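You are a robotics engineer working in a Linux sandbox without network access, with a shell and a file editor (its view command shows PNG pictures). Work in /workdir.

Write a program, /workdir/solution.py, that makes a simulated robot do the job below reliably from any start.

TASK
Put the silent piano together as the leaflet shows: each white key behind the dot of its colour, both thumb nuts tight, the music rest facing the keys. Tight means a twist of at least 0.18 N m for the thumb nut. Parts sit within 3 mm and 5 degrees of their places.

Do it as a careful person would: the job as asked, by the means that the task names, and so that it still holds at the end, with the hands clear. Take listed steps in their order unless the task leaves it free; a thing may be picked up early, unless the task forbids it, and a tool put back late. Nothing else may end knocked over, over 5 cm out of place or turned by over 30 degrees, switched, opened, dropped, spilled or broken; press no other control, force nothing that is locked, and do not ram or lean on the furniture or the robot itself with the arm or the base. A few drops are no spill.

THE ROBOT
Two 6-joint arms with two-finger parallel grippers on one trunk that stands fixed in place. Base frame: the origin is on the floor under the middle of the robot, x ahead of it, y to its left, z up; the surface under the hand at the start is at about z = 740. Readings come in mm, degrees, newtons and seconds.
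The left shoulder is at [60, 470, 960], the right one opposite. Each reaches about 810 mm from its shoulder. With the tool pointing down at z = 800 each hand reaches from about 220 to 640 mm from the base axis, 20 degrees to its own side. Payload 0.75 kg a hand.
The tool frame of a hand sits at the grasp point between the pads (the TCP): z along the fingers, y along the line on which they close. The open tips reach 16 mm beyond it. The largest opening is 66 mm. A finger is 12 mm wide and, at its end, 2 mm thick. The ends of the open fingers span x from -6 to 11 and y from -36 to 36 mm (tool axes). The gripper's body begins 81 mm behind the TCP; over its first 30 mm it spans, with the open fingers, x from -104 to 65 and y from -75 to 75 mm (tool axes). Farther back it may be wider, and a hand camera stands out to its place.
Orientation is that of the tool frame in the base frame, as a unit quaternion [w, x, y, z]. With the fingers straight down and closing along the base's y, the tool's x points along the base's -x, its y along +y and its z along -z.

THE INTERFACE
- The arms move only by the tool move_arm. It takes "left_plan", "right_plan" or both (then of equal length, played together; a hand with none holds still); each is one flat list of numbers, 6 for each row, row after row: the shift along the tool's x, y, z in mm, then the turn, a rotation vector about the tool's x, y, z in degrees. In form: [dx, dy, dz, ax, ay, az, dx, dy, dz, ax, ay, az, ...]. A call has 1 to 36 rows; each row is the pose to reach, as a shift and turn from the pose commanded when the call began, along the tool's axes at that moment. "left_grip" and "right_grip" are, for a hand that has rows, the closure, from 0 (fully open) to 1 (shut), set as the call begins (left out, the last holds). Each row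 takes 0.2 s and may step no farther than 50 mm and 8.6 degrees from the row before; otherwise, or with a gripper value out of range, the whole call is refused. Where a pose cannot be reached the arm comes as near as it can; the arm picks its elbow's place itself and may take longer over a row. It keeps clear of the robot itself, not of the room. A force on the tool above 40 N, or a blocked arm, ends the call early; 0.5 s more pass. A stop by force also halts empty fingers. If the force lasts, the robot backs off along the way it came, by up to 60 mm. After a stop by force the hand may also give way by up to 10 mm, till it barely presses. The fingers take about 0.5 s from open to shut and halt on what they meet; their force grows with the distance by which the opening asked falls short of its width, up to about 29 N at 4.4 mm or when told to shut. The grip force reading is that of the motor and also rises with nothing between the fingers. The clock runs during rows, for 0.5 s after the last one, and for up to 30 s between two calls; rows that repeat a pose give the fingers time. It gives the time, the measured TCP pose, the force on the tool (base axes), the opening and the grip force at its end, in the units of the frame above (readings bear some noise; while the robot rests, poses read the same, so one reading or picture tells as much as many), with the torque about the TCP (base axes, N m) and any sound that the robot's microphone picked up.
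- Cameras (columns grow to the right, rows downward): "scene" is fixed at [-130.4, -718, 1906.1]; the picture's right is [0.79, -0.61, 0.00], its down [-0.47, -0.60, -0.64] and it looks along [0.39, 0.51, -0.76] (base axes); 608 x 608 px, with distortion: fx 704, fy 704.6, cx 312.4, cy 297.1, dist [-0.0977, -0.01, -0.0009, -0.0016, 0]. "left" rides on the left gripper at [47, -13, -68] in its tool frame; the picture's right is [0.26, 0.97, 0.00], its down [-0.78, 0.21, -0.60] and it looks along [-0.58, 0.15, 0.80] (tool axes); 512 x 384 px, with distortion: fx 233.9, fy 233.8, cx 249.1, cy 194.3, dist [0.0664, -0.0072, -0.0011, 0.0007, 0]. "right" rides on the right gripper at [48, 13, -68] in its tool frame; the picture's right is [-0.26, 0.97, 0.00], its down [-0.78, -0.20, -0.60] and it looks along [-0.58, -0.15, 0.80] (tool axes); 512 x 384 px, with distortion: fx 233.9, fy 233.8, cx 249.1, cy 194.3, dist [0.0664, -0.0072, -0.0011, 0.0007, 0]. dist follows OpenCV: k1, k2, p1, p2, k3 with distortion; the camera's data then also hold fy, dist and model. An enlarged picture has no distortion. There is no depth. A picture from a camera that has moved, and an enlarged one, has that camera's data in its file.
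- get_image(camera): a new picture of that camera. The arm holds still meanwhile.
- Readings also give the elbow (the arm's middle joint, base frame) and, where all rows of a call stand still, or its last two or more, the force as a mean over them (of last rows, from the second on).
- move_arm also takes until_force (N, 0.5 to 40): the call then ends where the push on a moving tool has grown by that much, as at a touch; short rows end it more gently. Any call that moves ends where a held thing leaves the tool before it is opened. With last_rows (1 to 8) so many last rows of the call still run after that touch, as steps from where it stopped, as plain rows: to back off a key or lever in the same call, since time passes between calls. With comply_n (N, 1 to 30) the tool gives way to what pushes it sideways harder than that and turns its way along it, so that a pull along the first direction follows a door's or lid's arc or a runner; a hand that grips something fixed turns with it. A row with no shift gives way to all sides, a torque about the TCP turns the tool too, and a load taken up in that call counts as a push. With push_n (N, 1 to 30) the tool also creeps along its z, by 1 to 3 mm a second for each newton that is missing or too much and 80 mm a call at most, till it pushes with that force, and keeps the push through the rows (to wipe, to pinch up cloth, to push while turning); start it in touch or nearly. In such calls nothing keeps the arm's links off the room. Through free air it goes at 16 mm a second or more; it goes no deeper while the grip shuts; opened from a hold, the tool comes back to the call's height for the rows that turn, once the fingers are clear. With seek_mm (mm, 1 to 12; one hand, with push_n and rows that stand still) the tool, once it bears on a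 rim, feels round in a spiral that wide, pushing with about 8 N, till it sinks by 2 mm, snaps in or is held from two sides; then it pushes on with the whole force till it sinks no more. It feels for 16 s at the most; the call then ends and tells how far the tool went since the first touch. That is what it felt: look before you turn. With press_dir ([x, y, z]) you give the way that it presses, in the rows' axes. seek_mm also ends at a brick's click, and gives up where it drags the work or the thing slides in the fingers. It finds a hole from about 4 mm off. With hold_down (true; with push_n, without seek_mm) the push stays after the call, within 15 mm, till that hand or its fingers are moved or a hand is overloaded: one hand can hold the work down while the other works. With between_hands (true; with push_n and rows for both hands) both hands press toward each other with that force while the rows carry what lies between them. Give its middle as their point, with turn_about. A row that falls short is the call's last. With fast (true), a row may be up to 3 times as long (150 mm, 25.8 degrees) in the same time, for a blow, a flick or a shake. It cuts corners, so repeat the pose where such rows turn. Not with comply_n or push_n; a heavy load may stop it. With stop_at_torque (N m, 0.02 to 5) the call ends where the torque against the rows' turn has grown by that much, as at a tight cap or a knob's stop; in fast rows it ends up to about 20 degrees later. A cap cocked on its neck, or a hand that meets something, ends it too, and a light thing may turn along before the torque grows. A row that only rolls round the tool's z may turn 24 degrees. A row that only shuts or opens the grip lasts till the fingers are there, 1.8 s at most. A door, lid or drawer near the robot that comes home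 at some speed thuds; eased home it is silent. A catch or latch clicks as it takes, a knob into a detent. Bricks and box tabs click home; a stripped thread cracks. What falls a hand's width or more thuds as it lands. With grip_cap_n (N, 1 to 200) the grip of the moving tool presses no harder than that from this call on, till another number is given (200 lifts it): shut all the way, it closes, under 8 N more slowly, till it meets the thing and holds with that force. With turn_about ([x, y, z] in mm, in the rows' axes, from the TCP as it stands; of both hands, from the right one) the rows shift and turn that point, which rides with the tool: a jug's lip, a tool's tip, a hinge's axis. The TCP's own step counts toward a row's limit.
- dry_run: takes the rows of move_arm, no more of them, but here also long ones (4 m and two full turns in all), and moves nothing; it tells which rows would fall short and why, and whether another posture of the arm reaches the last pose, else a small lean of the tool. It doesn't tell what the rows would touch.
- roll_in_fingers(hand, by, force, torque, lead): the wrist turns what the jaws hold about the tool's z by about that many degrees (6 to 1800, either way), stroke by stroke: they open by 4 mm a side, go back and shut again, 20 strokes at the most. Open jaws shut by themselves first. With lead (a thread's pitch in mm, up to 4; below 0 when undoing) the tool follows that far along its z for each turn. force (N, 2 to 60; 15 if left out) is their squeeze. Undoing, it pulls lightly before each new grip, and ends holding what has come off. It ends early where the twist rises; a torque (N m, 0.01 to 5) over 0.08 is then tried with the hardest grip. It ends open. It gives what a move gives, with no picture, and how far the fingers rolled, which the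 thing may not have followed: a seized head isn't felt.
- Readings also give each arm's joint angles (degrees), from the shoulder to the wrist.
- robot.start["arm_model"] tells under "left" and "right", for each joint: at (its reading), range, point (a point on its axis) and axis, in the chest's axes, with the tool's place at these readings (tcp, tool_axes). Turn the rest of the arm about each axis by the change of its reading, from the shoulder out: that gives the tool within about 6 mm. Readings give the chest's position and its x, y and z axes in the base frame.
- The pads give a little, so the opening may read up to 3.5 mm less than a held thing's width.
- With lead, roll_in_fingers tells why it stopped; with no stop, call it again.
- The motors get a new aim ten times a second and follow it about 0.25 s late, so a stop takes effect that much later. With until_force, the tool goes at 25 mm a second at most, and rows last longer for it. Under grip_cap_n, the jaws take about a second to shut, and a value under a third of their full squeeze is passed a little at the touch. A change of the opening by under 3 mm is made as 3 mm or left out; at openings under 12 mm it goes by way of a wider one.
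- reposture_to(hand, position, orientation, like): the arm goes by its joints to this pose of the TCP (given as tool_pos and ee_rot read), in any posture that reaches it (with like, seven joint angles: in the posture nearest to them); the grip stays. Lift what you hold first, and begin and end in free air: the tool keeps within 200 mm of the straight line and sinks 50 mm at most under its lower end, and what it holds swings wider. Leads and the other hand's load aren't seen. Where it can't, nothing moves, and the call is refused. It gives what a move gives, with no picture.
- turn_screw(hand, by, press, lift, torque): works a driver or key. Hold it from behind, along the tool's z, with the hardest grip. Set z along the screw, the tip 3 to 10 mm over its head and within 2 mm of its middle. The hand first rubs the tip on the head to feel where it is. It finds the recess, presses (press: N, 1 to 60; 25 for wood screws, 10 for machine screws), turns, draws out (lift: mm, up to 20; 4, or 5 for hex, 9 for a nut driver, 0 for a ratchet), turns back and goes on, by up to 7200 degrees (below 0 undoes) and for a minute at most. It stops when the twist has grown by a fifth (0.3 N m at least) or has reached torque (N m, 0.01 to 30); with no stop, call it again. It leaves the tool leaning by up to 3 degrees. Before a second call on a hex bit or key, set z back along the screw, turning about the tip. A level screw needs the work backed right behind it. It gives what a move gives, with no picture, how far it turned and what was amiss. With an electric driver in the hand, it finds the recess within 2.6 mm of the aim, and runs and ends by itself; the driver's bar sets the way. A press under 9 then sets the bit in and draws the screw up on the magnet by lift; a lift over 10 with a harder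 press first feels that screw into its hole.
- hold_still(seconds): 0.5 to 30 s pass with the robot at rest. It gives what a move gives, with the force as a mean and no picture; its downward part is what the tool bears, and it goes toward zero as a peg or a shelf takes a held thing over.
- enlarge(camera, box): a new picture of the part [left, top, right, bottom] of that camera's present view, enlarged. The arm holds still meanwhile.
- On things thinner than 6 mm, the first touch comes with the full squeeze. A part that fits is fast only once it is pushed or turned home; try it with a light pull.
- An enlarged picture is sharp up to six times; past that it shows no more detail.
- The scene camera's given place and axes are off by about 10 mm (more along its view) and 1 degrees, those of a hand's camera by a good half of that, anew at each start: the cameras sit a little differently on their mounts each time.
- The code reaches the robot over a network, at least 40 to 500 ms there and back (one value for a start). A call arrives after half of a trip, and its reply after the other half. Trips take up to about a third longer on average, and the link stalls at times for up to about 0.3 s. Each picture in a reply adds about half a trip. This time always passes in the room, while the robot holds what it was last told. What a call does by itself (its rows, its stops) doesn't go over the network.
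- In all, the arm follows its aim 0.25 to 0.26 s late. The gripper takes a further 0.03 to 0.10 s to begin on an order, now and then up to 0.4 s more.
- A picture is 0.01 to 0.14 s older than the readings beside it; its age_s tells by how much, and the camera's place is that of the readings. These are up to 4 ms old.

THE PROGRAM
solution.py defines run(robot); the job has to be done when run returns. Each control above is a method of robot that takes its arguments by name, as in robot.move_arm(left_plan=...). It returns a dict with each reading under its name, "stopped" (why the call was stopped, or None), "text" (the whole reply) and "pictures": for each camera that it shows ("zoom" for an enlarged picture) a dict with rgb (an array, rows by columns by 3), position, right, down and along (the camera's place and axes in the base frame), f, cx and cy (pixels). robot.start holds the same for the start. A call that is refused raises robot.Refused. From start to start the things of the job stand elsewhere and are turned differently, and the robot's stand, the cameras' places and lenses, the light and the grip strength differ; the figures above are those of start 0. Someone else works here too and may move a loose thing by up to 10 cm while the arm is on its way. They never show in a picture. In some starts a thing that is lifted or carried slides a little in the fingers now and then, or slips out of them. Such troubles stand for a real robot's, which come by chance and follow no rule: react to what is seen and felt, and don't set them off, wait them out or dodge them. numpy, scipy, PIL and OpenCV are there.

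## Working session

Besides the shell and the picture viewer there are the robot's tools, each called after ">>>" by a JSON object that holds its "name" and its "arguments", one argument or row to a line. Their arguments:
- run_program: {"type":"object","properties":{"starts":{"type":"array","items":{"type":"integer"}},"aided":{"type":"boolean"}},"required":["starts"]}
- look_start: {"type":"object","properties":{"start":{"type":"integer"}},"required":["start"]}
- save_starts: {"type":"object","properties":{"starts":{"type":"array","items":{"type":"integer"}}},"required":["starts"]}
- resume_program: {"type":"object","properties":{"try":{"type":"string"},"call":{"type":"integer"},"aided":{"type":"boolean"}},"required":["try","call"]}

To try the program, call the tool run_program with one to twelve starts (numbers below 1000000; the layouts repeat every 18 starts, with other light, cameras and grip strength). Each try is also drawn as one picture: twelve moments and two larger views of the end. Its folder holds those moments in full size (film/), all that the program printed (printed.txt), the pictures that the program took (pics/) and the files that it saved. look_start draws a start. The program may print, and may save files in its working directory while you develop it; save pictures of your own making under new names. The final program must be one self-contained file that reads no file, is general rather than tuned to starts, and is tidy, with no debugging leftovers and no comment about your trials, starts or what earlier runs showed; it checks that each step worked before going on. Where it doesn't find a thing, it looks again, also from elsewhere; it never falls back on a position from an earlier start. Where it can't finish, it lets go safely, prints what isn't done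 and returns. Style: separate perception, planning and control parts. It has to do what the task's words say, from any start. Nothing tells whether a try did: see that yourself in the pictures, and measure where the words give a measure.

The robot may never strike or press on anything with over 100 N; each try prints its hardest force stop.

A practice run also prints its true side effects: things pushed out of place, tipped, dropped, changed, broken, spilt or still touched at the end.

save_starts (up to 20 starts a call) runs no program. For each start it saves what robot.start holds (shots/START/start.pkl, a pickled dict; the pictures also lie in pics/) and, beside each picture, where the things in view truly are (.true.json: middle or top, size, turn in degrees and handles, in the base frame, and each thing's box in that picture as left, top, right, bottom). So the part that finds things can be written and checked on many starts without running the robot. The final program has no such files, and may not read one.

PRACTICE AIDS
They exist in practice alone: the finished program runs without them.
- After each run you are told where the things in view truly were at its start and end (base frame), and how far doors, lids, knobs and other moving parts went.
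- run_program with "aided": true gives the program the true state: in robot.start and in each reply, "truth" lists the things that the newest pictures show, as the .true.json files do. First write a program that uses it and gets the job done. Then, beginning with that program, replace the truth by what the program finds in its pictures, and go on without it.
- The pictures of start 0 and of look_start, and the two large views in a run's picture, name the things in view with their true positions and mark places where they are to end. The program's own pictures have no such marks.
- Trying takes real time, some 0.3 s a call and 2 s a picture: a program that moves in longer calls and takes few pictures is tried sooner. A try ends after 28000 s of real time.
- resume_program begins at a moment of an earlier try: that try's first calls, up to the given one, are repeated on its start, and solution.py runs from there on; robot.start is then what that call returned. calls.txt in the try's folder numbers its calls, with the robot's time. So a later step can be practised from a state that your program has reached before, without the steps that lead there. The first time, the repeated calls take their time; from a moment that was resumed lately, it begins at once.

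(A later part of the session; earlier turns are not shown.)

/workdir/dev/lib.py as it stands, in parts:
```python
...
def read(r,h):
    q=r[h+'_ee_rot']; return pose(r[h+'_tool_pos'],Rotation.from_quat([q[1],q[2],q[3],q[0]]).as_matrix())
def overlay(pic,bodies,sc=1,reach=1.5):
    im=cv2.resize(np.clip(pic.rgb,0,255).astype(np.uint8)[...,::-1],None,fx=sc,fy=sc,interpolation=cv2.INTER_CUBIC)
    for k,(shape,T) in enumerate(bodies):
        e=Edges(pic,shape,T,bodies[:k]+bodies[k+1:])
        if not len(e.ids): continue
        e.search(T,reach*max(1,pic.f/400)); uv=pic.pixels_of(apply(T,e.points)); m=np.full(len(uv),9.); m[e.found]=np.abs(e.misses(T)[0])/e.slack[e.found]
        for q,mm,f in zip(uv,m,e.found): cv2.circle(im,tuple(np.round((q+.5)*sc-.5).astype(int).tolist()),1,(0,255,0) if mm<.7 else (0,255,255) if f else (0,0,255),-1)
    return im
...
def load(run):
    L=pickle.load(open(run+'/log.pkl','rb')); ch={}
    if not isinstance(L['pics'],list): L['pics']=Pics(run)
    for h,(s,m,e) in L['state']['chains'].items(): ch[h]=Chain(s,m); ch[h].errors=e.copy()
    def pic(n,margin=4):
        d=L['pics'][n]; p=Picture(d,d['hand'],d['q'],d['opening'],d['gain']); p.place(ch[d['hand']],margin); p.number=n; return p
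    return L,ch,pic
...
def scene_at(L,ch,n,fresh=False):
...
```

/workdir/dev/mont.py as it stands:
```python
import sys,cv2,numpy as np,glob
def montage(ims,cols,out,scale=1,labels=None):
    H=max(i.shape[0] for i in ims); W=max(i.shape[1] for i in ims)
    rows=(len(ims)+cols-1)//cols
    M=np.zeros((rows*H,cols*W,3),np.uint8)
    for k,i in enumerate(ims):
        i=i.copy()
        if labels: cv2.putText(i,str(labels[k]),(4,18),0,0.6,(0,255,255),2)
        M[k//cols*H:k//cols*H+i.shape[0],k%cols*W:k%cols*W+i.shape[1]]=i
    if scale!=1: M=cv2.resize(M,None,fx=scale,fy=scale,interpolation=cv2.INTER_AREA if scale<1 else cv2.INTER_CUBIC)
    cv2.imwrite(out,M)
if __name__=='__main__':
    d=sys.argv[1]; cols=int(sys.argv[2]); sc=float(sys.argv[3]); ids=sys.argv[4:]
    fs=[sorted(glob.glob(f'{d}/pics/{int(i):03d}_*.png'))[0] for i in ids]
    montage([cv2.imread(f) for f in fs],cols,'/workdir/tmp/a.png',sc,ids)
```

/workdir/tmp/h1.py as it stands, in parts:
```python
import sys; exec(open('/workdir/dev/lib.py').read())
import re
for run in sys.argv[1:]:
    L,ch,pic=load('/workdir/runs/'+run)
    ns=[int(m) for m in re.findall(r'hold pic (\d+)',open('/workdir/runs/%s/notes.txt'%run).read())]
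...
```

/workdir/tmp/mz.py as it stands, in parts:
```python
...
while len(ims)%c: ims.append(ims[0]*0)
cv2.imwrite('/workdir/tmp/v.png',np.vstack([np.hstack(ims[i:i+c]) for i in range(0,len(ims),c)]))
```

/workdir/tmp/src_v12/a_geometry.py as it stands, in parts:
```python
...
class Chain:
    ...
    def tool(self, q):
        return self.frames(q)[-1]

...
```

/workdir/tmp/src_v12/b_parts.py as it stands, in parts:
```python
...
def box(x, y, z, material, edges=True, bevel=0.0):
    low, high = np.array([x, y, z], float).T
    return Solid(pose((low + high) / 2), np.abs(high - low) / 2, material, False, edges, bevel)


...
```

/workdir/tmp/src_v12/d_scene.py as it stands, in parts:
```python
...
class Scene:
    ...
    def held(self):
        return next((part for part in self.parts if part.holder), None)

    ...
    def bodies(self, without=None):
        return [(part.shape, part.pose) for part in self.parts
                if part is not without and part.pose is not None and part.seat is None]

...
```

```bash
cd /workdir; n=$(grep -n "FETCH music" runs/021_start62/notes.txt | head -1 | cut -d: -f1); sed -n "$n,\$p" runs/021_start62/notes.txt | grep -v "bed pic\|  ease" | cut -c1-170 | head -150
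```

```text
[703 1473] FETCH music rest right 0,13,67/15 yaw180 cost 0.0 at [ 303.27 -511.85] 
[705 1479]   confirm music rest pic 173 [ 0.99 -0.21  0.01 -0.02 -0.01  0.11] 84/0.92
[707 1484]   grip 0.0 -> 5.2
[709 1486]   hold pic 174 [ 0.05 -0.23  0.22 -0.11 -0.09 -0.04] 36/0.95
[709 1486] INSERT music rest [ 0. 43. 57.] lift 0.0 q [ 37.  43.  61.   9.  67. 122.]
[711 1492]   hold pic 175 [-0.  0. -0.  0.  0. -0.] 0/0.00 0/0.00 0/0.00 0/0.00 0/0.00 0/0.00 0/0.00 18/0.62 0/0.00
[711 1492]   offsets [ 2.36 -0.43 23.26  2.36 -0.91 24.02]
[713 1496]   hold pic 176 [-0. -0.  0.  0. -0. -0.] 0/0.00 0/0.00 0/0.00 0/0.00 0/0.00 0/0.00 0/0.00 0/0.00 0/0.00
[713 1496]   offsets [-0.7  -0.76 11.86 -0.71 -0.4  12.24]
[713 1496]   LOWER
[715 1498]   hold pic 177 [-0. -0.  0.  0. -0. -0.] 0/0.00 0/0.00 0/0.00 0/0.00 0/0.00 0/0.00 0/0.00 0/0.00 0/0.00
[715 1498]   offsets [-1.2   1.65  8.28 -1.2   1.36  7.31]
[716 1500]   RUB
[718 1503]   hold pic 178 [ 0. -0.  0. -0.  0. -0.] 0/0.00 0/0.00 0/0.00 0/0.00 0/0.00 0/0.00 0/0.00 0/0.00 0/0.00
[718 1503]   offsets [-1.75  0.17  8.63 -1.76  0.07  6.88]
[719 1506]   RUB
[721 1509]   hold pic 179 [-0.  0.  0. -0. -0. -0.] 0/0.00 0/0.00 0/0.00 0/0.00 0/0.00 0/0.00 0/0.00 0/0.00 0/0.00
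[721 1509]   offsets [-1.71  0.2   8.6  -1.72  0.18  6.71]
[722 1511]   RUB
[724 1515]   hold pic 180 [ 0.  0.  0. -0. -0.  0.] 0/0.00 0/0.00 0/0.00 0/0.00 0/0.00 0/0.00 0/0.00 0/0.00 0/0.00
[724 1515]   offsets [-1.77 -0.85  8.73 -1.79 -0.01  6.66]
[725 1517]   RUB
[727 1520]   hold pic 181 [0. 0. 0. 0. 0. 0.] 0/0.00 0/0.00 0/0.00 0/0.00 0/0.00 0/0.00 0/0.00 0/0.00 0/0.00
[727 1520]   offsets [-1.98 -0.77  8.84 -2.01  0.27  6.36]
[727 1520] TROUBLE in lower the music rest didn't go over its pins
[727 1520] RECOVER
[728 1522]   grip 0.0 -> 5.2
[728 1522] INSERT music rest [ 0. 43. 57.] lift 0.0 q [ 37.  43.  61.   9.  68. 122.]
[730 1524]   hold pic 182 [ 0. -0.  0.  0. -0.  0.] 0/0.00 0/0.00 24/0.65 0/0.00 0/0.00 0/0.00 0/0.00 18/0.69 0/0.00
[730 1524]   offsets [ 0.88 -1.61 24.82  0.88 -1.68 24.8 ]
[734 1532]   hold pic 183 [ 0. -0.  0.  0.  0. -0.] 0/0.00 0/0.00 0/0.00 0/0.00 0/0.00 0/0.00 0/0.00 0/0.00 0/0.00
[734 1532]   offsets [-0.78 -0.23 13.23 -0.78  0.22 13.05]
[734 1532]   LOWER
[736 1535]   hold pic 184 [-0.  0. -0.  0. -0.  0.] 0/0.00 0/0.00 0/0.00 0/0.00 0/0.00 0/0.00 0/0.00 0/0.00 0/0.00
[736 1535]   offsets [-1.27  1.83  8.14 -1.28  1.78  6.99]
[737 1537]   RUB
[739 1540]   hold pic 185 [0. 0. 0. 0. 0. 0.] 0/0.00 0/0.00 0/0.00 0/0.00 0/0.00 0/0.00 0/0.00 0/0.00 0/0.00
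[739 1540]   offsets [-1.48  0.34  8.41 -1.49  0.5   6.72]
[740 1542]   RUB
[742 1545]   hold pic 186 [ 0.  0.  0. -0.  0. -0.] 0/0.00 0/0.00 0/0.00 0/0.00 0/0.00 0/0.00 0/0.00 0/0.00 0/0.00
[742 1545]   offsets [-1.7  -0.16  8.5  -1.72  0.07  6.53]
[743 1548]   RUB
[745 1551]   hold pic 187 [ 0. -0.  0. -0. -0.  0.] 0/0.00 0/0.00 0/0.00 0/0.00 0/0.00 0/0.00 0/0.00 0/0.00 0/0.00
[745 1551]   offsets [-1.74 -0.47  8.54 -1.76 -0.08  6.5 ]
[746 1553]   RUB
[748 1556]   hold pic 188 [-0.  0.  0. -0. -0.  0.] 0/0.00 0/0.00 0/0.00 0/0.00 0/0.00 0/0.00 0/0.00 0/0.00 0/0.00
[748 1556]   offsets [-1.78 -1.37  8.79 -1.8  -0.46  6.6 ]
[748 1556] TROUBLE in lower the music rest didn't go over its pins
[748 1556] RECOVER
[749 1558]   grip 0.0 -> 5.2
[749 1558] INSERT music rest [ 0. 43. 57.] lift 0.0 q [ 37.  43.  61.   9.  67. 122.]
[751 1560]   hold pic 189 [ 0.  0.  0.  0.  0. -0.] 0/0.00 0/0.00 20/0.59 0/0.00 0/0.00 0/0.00 0/0.00 19/0.68 0/0.00
[751 1560]   offsets [ 0.9  -1.79 24.6   0.9  -1.64 24.96]
[756 1570]   hold pic 190 [0. 0. 0. 0. 0. 0.] 0/0.00 0/0.00 0/0.00 0/0.00 0/0.00 0/0.00 0/0.00 0/0.00 0/0.00
[756 1570]   offsets [-1.76 -0.22 16.25 -1.77 -1.09 15.18]
[761 1580]   hold pic 191 [0. 0. 0. 0. 0. 0.] 0/0.00 0/0.00 0/0.00 0/0.00 0/0.00 0/0.00 0/0.00 0/0.00 0/0.00
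[761 1580]   offsets [-2.42 -0.18 15.47 -2.43 -0.21 14.54]
[766 1590]   hold pic 192 [ 0.  0.  0. -0.  0. -0.] 0/0.00 0/0.00 0/0.00 0/0.00 0/0.00 0/0.00 0/0.00 0/0.00 0/0.00
[766 1590]   offsets [ 0.99  2.09 15.42  0.99  1.86 15.09]
[766 1590] TROUBLE in insert the music rest doesn't come over its pins
[766 1590] RECOVER
[767 1592]   grip 0.0 -> 5.5
[767 1592] SET DOWN music rest [ 511. -252.]
[771 1607]   grip 16.0 -> 15.9
[773 1608]   confirm music rest pic 193 [ 1.42  0.4  -0.12  0.02 -0.01 -0.47] 59/1.00
[773 1608] FETCH music rest right 28,13,67/15 yaw180 cost 1.1 at [ 512.43 -255.47] 
[775 1611]   confirm music rest pic 194 [ 1.01 -0.17  0.24 -0.07  0.02  0.12] 73/0.95
[778 1619]   grip 0.0 -> 5.2
[780 1620]   hold pic 195 [ 0.05 -0.28  0.24 -0.14 -0.07 -0.01] 42/1.00
[780 1620] INSERT music rest [ 0. 43. 57.] lift 0.0 q [ 35.  39.  68.   9.  65. 119.]
[783 1632]   hold pic 196 [ 0.  0.  0.  0.  0. -0.] 0/0.00 0/0.00 0/0.00 0/0.00 0/0.00 0/0.00 0/0.00 18/0.72 0/0.00
[783 1632]   offsets [ 3.04  1.04 20.85  3.03  0.84 21.81]
[788 1642]   hold pic 197 [ 0.  0.  0. -0.  0. -0.] 0/0.00 0/0.00 0/0.00 0/0.00 0/0.00 0/0.00 0/0.00 19/0.70 0/0.00
[788 1642]   offsets [ 0.76  0.11 12.94  0.76 -0.04 13.71]
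[788 1642]   LOWER
[790 1645]   hold pic 198 [ 0. -0.  0.  0.  0.  0.] 0/0.00 0/0.00 0/0.00 0/0.00 0/0.00 0/0.00 0/0.00 0/0.00 0/0.00
[790 1645]   offsets [ 0.01  5.1   9.38 -0.01  3.9   8.28]
[790 1645] TROUBLE in lower the music rest didn't go over its pins
[790 1645] RECOVER
[791 1647]   grip 0.0 -> 5.2
[791 1647] INSERT music rest [ 0. 43. 57.] lift 0.0 q [ 35.  39.  68.   9.  65. 119.]
[793 1648]   hold pic 199 [-0.  0.  0.  0. -0.  0.] 0/0.00 0/0.00 19/0.68 0/0.00 0/0.00 0/0.00 0/0.00 19/0.68 0/0.00
[793 1648]   offsets [ 0.5  -0.22 23.68  0.5  -0.64 23.68]
[795 1652]   hold pic 200 [ 0.  0.  0. -0. -0.  0.] 0/0.00 0/0.00 0/0.00 0/0.00 0/0.00 0/0.00 0/0.00 0/0.00 0/0.00
[795 1652]   offsets [ 0.13  0.46 12.13  0.13  0.22 11.86]
[795 1652]   LOWER
[797 1655]   hold pic 201 [ 0.  0.  0. -0. -0. -0.] 0/0.00 0/0.00 0/0.00 14/1.00 0/0.00 13/1.00 14/1.00 0/0.00 0/0.00
[797 1655]   offsets [0.37 5.12 9.03 0.36 4.14 7.74]
[797 1655] TROUBLE in lower the music rest didn't go over its pins
[797 1655] RECOVER
[798 1657]   grip 0.0 -> 5.2
[798 1657] INSERT music rest [ 0. 43. 57.] lift 0.0 q [ 35.  39.  68.   9.  65. 119.]
[800 1659]   hold pic 202 [ 0.  0.  0.  0. -0. -0.] 0/0.00 0/0.00 17/0.61 0/0.00 0/0.00 0/0.00 0/0.00 18/0.67 0/0.00
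[800 1659]   offsets [ 0.79 -0.69 25.33  0.79 -0.72 25.63]
[802 1662]   hold pic 203 [ 0.  0.  0. -0. -0. -0.] 0/0.00 0/0.00 0/0.00 0/0.00 0/0.00 0/0.00 0/0.00 16/0.76 0/0.00
[802 1662]   offsets [ 0.72 -0.33 12.3   0.72 -0.43 12.59]
[802 1662]   LOWER
[804 1665]   hold pic 204 [ 0.  0.  0. -0.  0.  0.] 0/0.00 0/0.00 0/0.00 0/0.00 0/0.00 0/0.00 0/0.00 0/0.00 0/0.00
[804 1665]   offsets [ 0.97 -0.09  0.89  0.97  0.07  1.12]
[805 1667]   lowered [ 0.34 -0.25  0.95  0.34  0.02  0.82]
[806 1668]   grip 16.0 -> 16.2
[808 1670]   above_seat pic 205 None [0.36 0.01 1.44 0.36 0.12 1.16] 13/1.00 13/1.00 13/1.00
[810 1675]   above_seat pic 206 None [ 0.48 -0.41  1.31  0.48 -0.2   1.13] 12/0.50 12/0.52 12/0.50
[812 1679]   above_seat pic 207 None [ 1.01 -0.81  0.5   1.01 -0.68  0.26] 14/0.52 14/0.52 14/0.52
[812 1679] TROUBLE in insert the music rest isn't on its pins
[812 1679] RECOVER
[812 1679] FETCH music rest right 28,13,67/15 yaw180 cost 0.6 at [485.54 -96.59] 
[814 1684]   confirm music rest pic 208 [-1.01  0.73  0.26  0.28 -0.09 -0.07] 19/0.79 18/0.75 41/0.57 3/0.06 20/0.83 21/0.81 25/0.78
[816 1690]   grip 0.0 -> 5.2
[818 1692]   hold pic 209 [ 0.11  0.13 -0.15  0.06 -0.09 -0.02] 34/0.92
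[818 1692] INSERT music rest [ 0. 43. 57.] lift 0.0 q [ 35.  39.  67.  10.  65. 119.]
[820 1694]   hold pic 210 [-0.  0.  0. -0. -0.  0.] 0/0.00 0/0.00 24/0.60 0/0.00 0/0.00 0/0.00 0/0.00 17/0.61 0/0.00
[820 1694]   offsets [-0.14 -0.59 27.12 -0.14 -0.18 26.98]
[822 1697]   hold pic 211 [-0.  0.  0. -0.  0. -0.] 0/0.00 0/0.00 0/0.00 0/0.00 0/0.00 10/0.83 11/0.85 0/0.00 0/0.00
[822 1697]   offsets [-0.08  0.69 12.36 -0.08  0.93 12.72]
[822 1697]   LOWER
[824 1700]   hold pic 212 [ 0.  0.  0. -0.  0. -0.] 0/0.00 0/0.00 0/0.00 0/0.00 0/0.00 0/0.00 0/0.00 0/0.00 0/0.00
[824 1700]   offsets [-0.45  0.01  1.86 -0.45  0.67  1.55]
[825 1702]   lowered [-0.53  0.3   1.47 -0.53  0.94  1.16]
[826 1703]   grip 16.0 -> 16.2
[828 1705]   above_seat pic 213 None [-0.64  0.49  2.13 -0.64  0.9   1.63] 0/0.00 0/0.00 0/0.00
[830 1709]   above_seat pic 214 -0.45661030242238787 [-0.08  0.01 -0.48 -0.08  0.03 -0.46] 38/0.60 38/0.60 37/0.57
[830 1709] SEATED music rest
[830 1709] RECOVER
```

```bash
cd /workdir; cat > tmp/w.py <<'E'
"""w.py run n,n,n [scale] [x0 x1 y0 y1]: pictures with the modelled edges"""
import sys; exec(open('/workdir/dev/lib.py').read())
L,ch,pic=load('/workdir/runs/'+sys.argv[1]); ims=[]; s=float(sys.argv[3]) if len(sys.argv)>3 else 1; box=list(map(int,sys.argv[4:8])) or [0,512,0,384]
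for n in map(int,sys.argv[2].split(',')):
    sc=scene_at(L,ch,n); p=pic(n); h=sc.held()
    if h: h.pose=ch[h.holder].tool(L['pics'][n]['q'])@h.in_hand if h.holder==p.hand else h.pose
    im=overlay(p,sc.bodies(),sc=s)[int(box[2]*s):int(box[3]*s),int(box[0]*s):int(box[1]*s)].copy(); cv2.putText(im,str(n),(5,20),0,.7,(255,255,0),2); ims.append(im)
c=max(1,int(1560//ims[0].shape[1]))
while len(ims)%c: ims.append(ims[0]*0)
cv2.imwrite('/workdir/tmp/v.png',np.vstack([np.hstack(ims[i:i+c]) for i in range(0,len(ims),c)]))
E
python3 tmp/w.py 021_start80 167,168,169,170,171,174,175,176,179
```

```text
Traceback (most recent call last):
  File "/workdir/tmp/w.py", line 5, in <module>
    sc=scene_at(L,ch,n); p=pic(n); h=sc.held()
  File "<string>", line 47, in scene_at
  File "/workdir/src/d_scene.py", line 167, in __init__
    self.bed, self.rail = Part("key bed", "bed", bed_shape()), Part("key rail", "rail", rail_shape(), rail_grasps())
                                                 ~~~~~~~~~^^
  File "/workdir/src/b_parts.py", line 134, in bed_shape
    solids = [box((-122, 122), (-140, 140), (0, 10.5), WALNUT, bevel=1.5),
              ~~~^^^^^^^^^^^^^^^^^^^^^^^^^^^^^^^^^^^^^^^^^^^^^^^^^^^^^^^^
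TypeError: 'list' object is not callable
```

View /workdir/tmp/v.png

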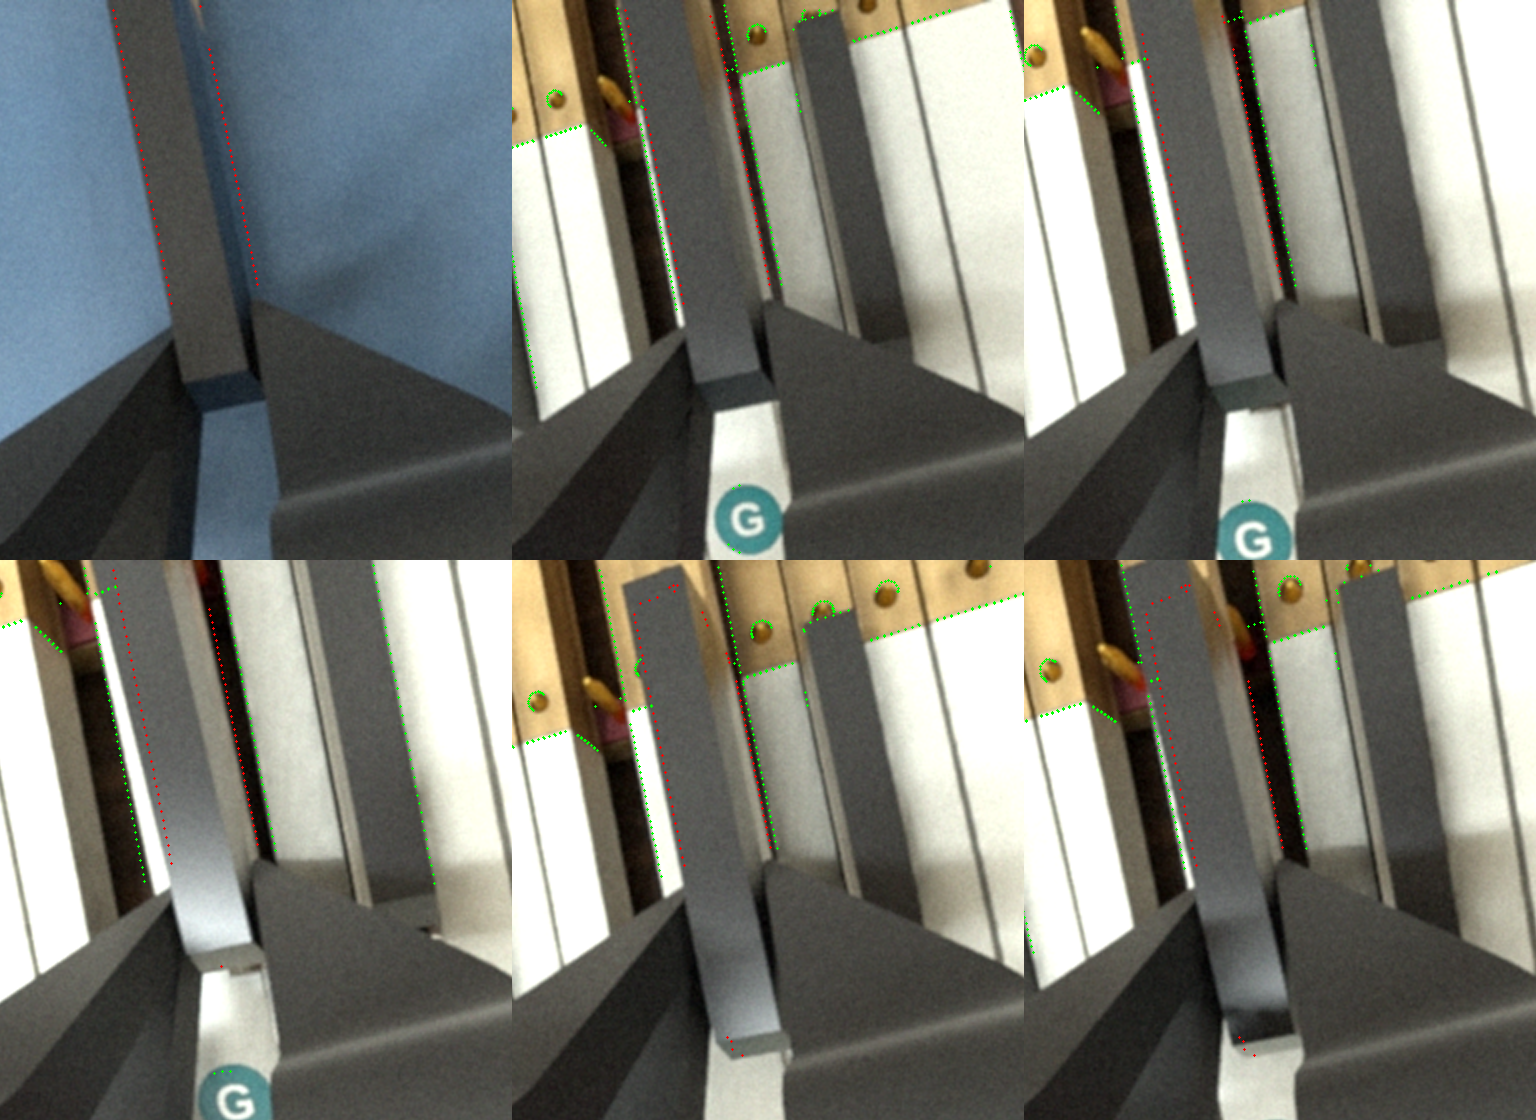

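```bash
cd /workdir; sed -i 's/ box=list/ bx=list/; s/box\[/bx[/g' tmp/w.py; python3 tmp/w.py 021_start80 167,168,169,170,171,174,175,176,179
```

```text
(no output)
```

View /workdir/tmp/v.png

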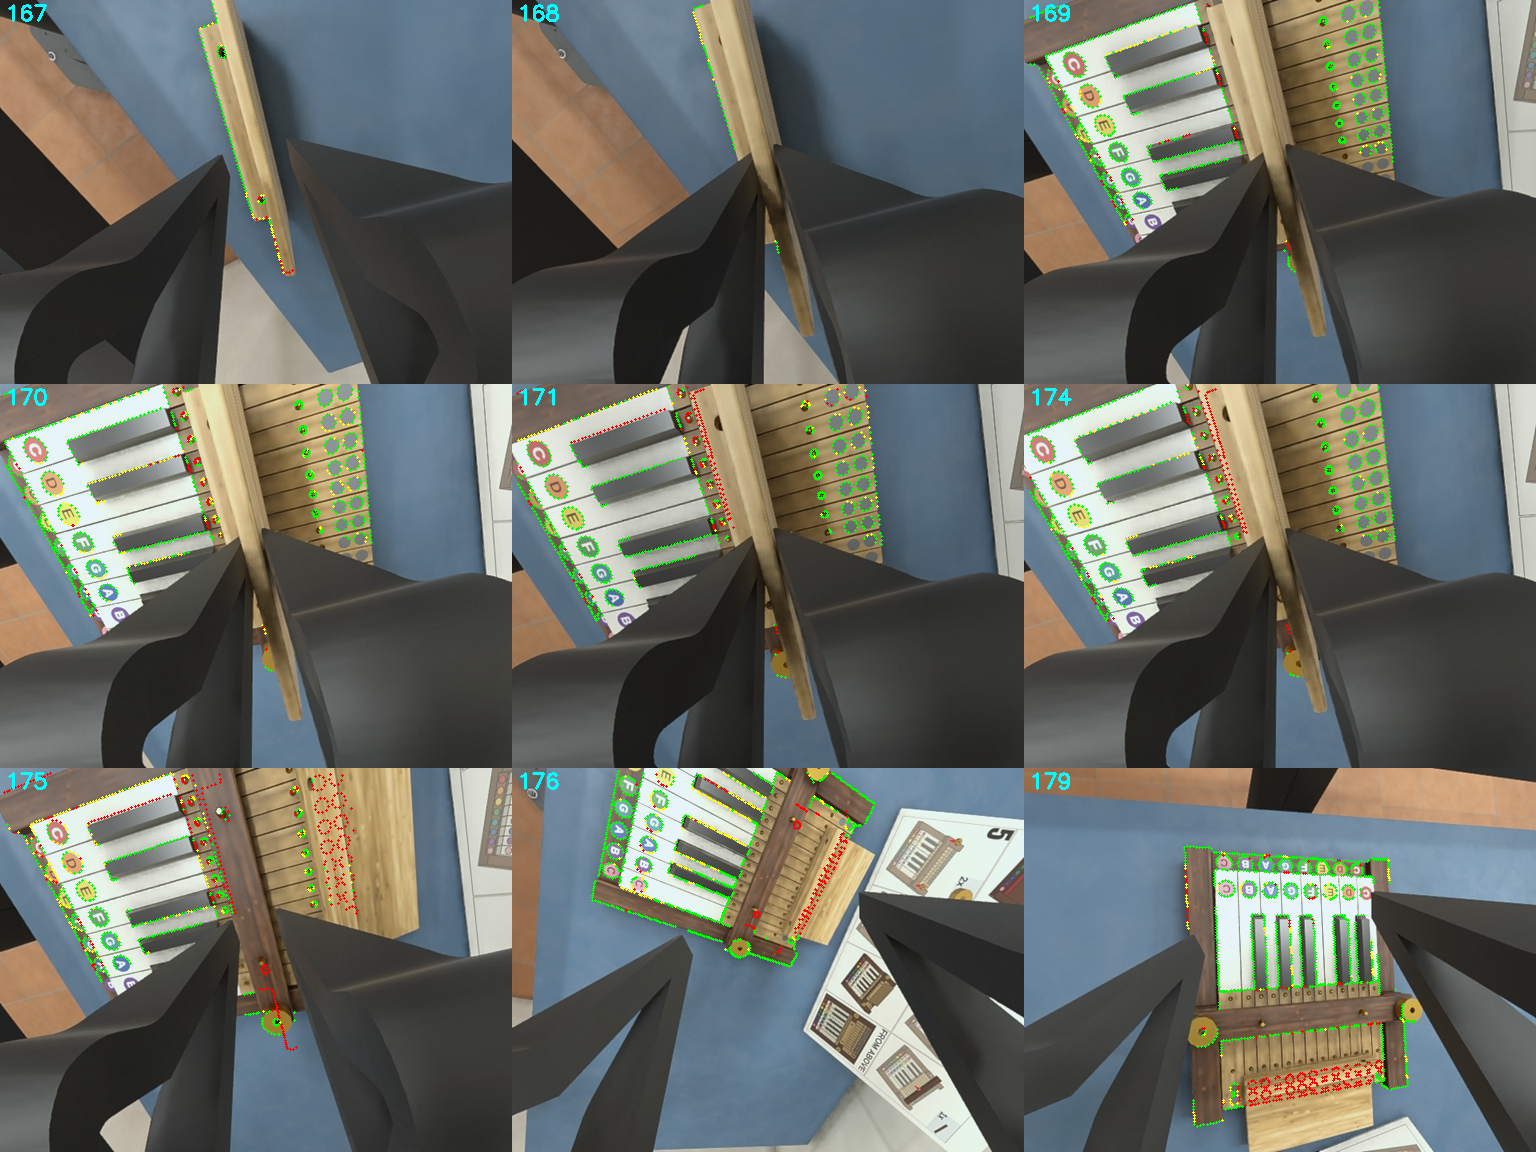

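```bash
cd /workdir && ls && wc -l src/*.py && cat build.sh
```

```text
__pycache__
build.sh
cache
dev
pics
runs
shots
solution.py
src
start0
tmp
   220 src/a_geometry.py
   369 src/b_parts.py
   375 src/c_fit.py
   500 src/d_scene.py
   162 src/e_plan.py
   333 src/f_moves.py
   189 src/g_arm.py
   127 src/h_job.py
   572 src/i_job.py
  2847 total
#!/bin/sh
# ./build.sh [experiment]  -> solution.py
cd /workdir; cat src/*.py > solution.py
if [ -n "$1" ]; then cat dev/trace.py dev/$1.py >> solution.py; fi
python3 -m py_compile solution.py
```

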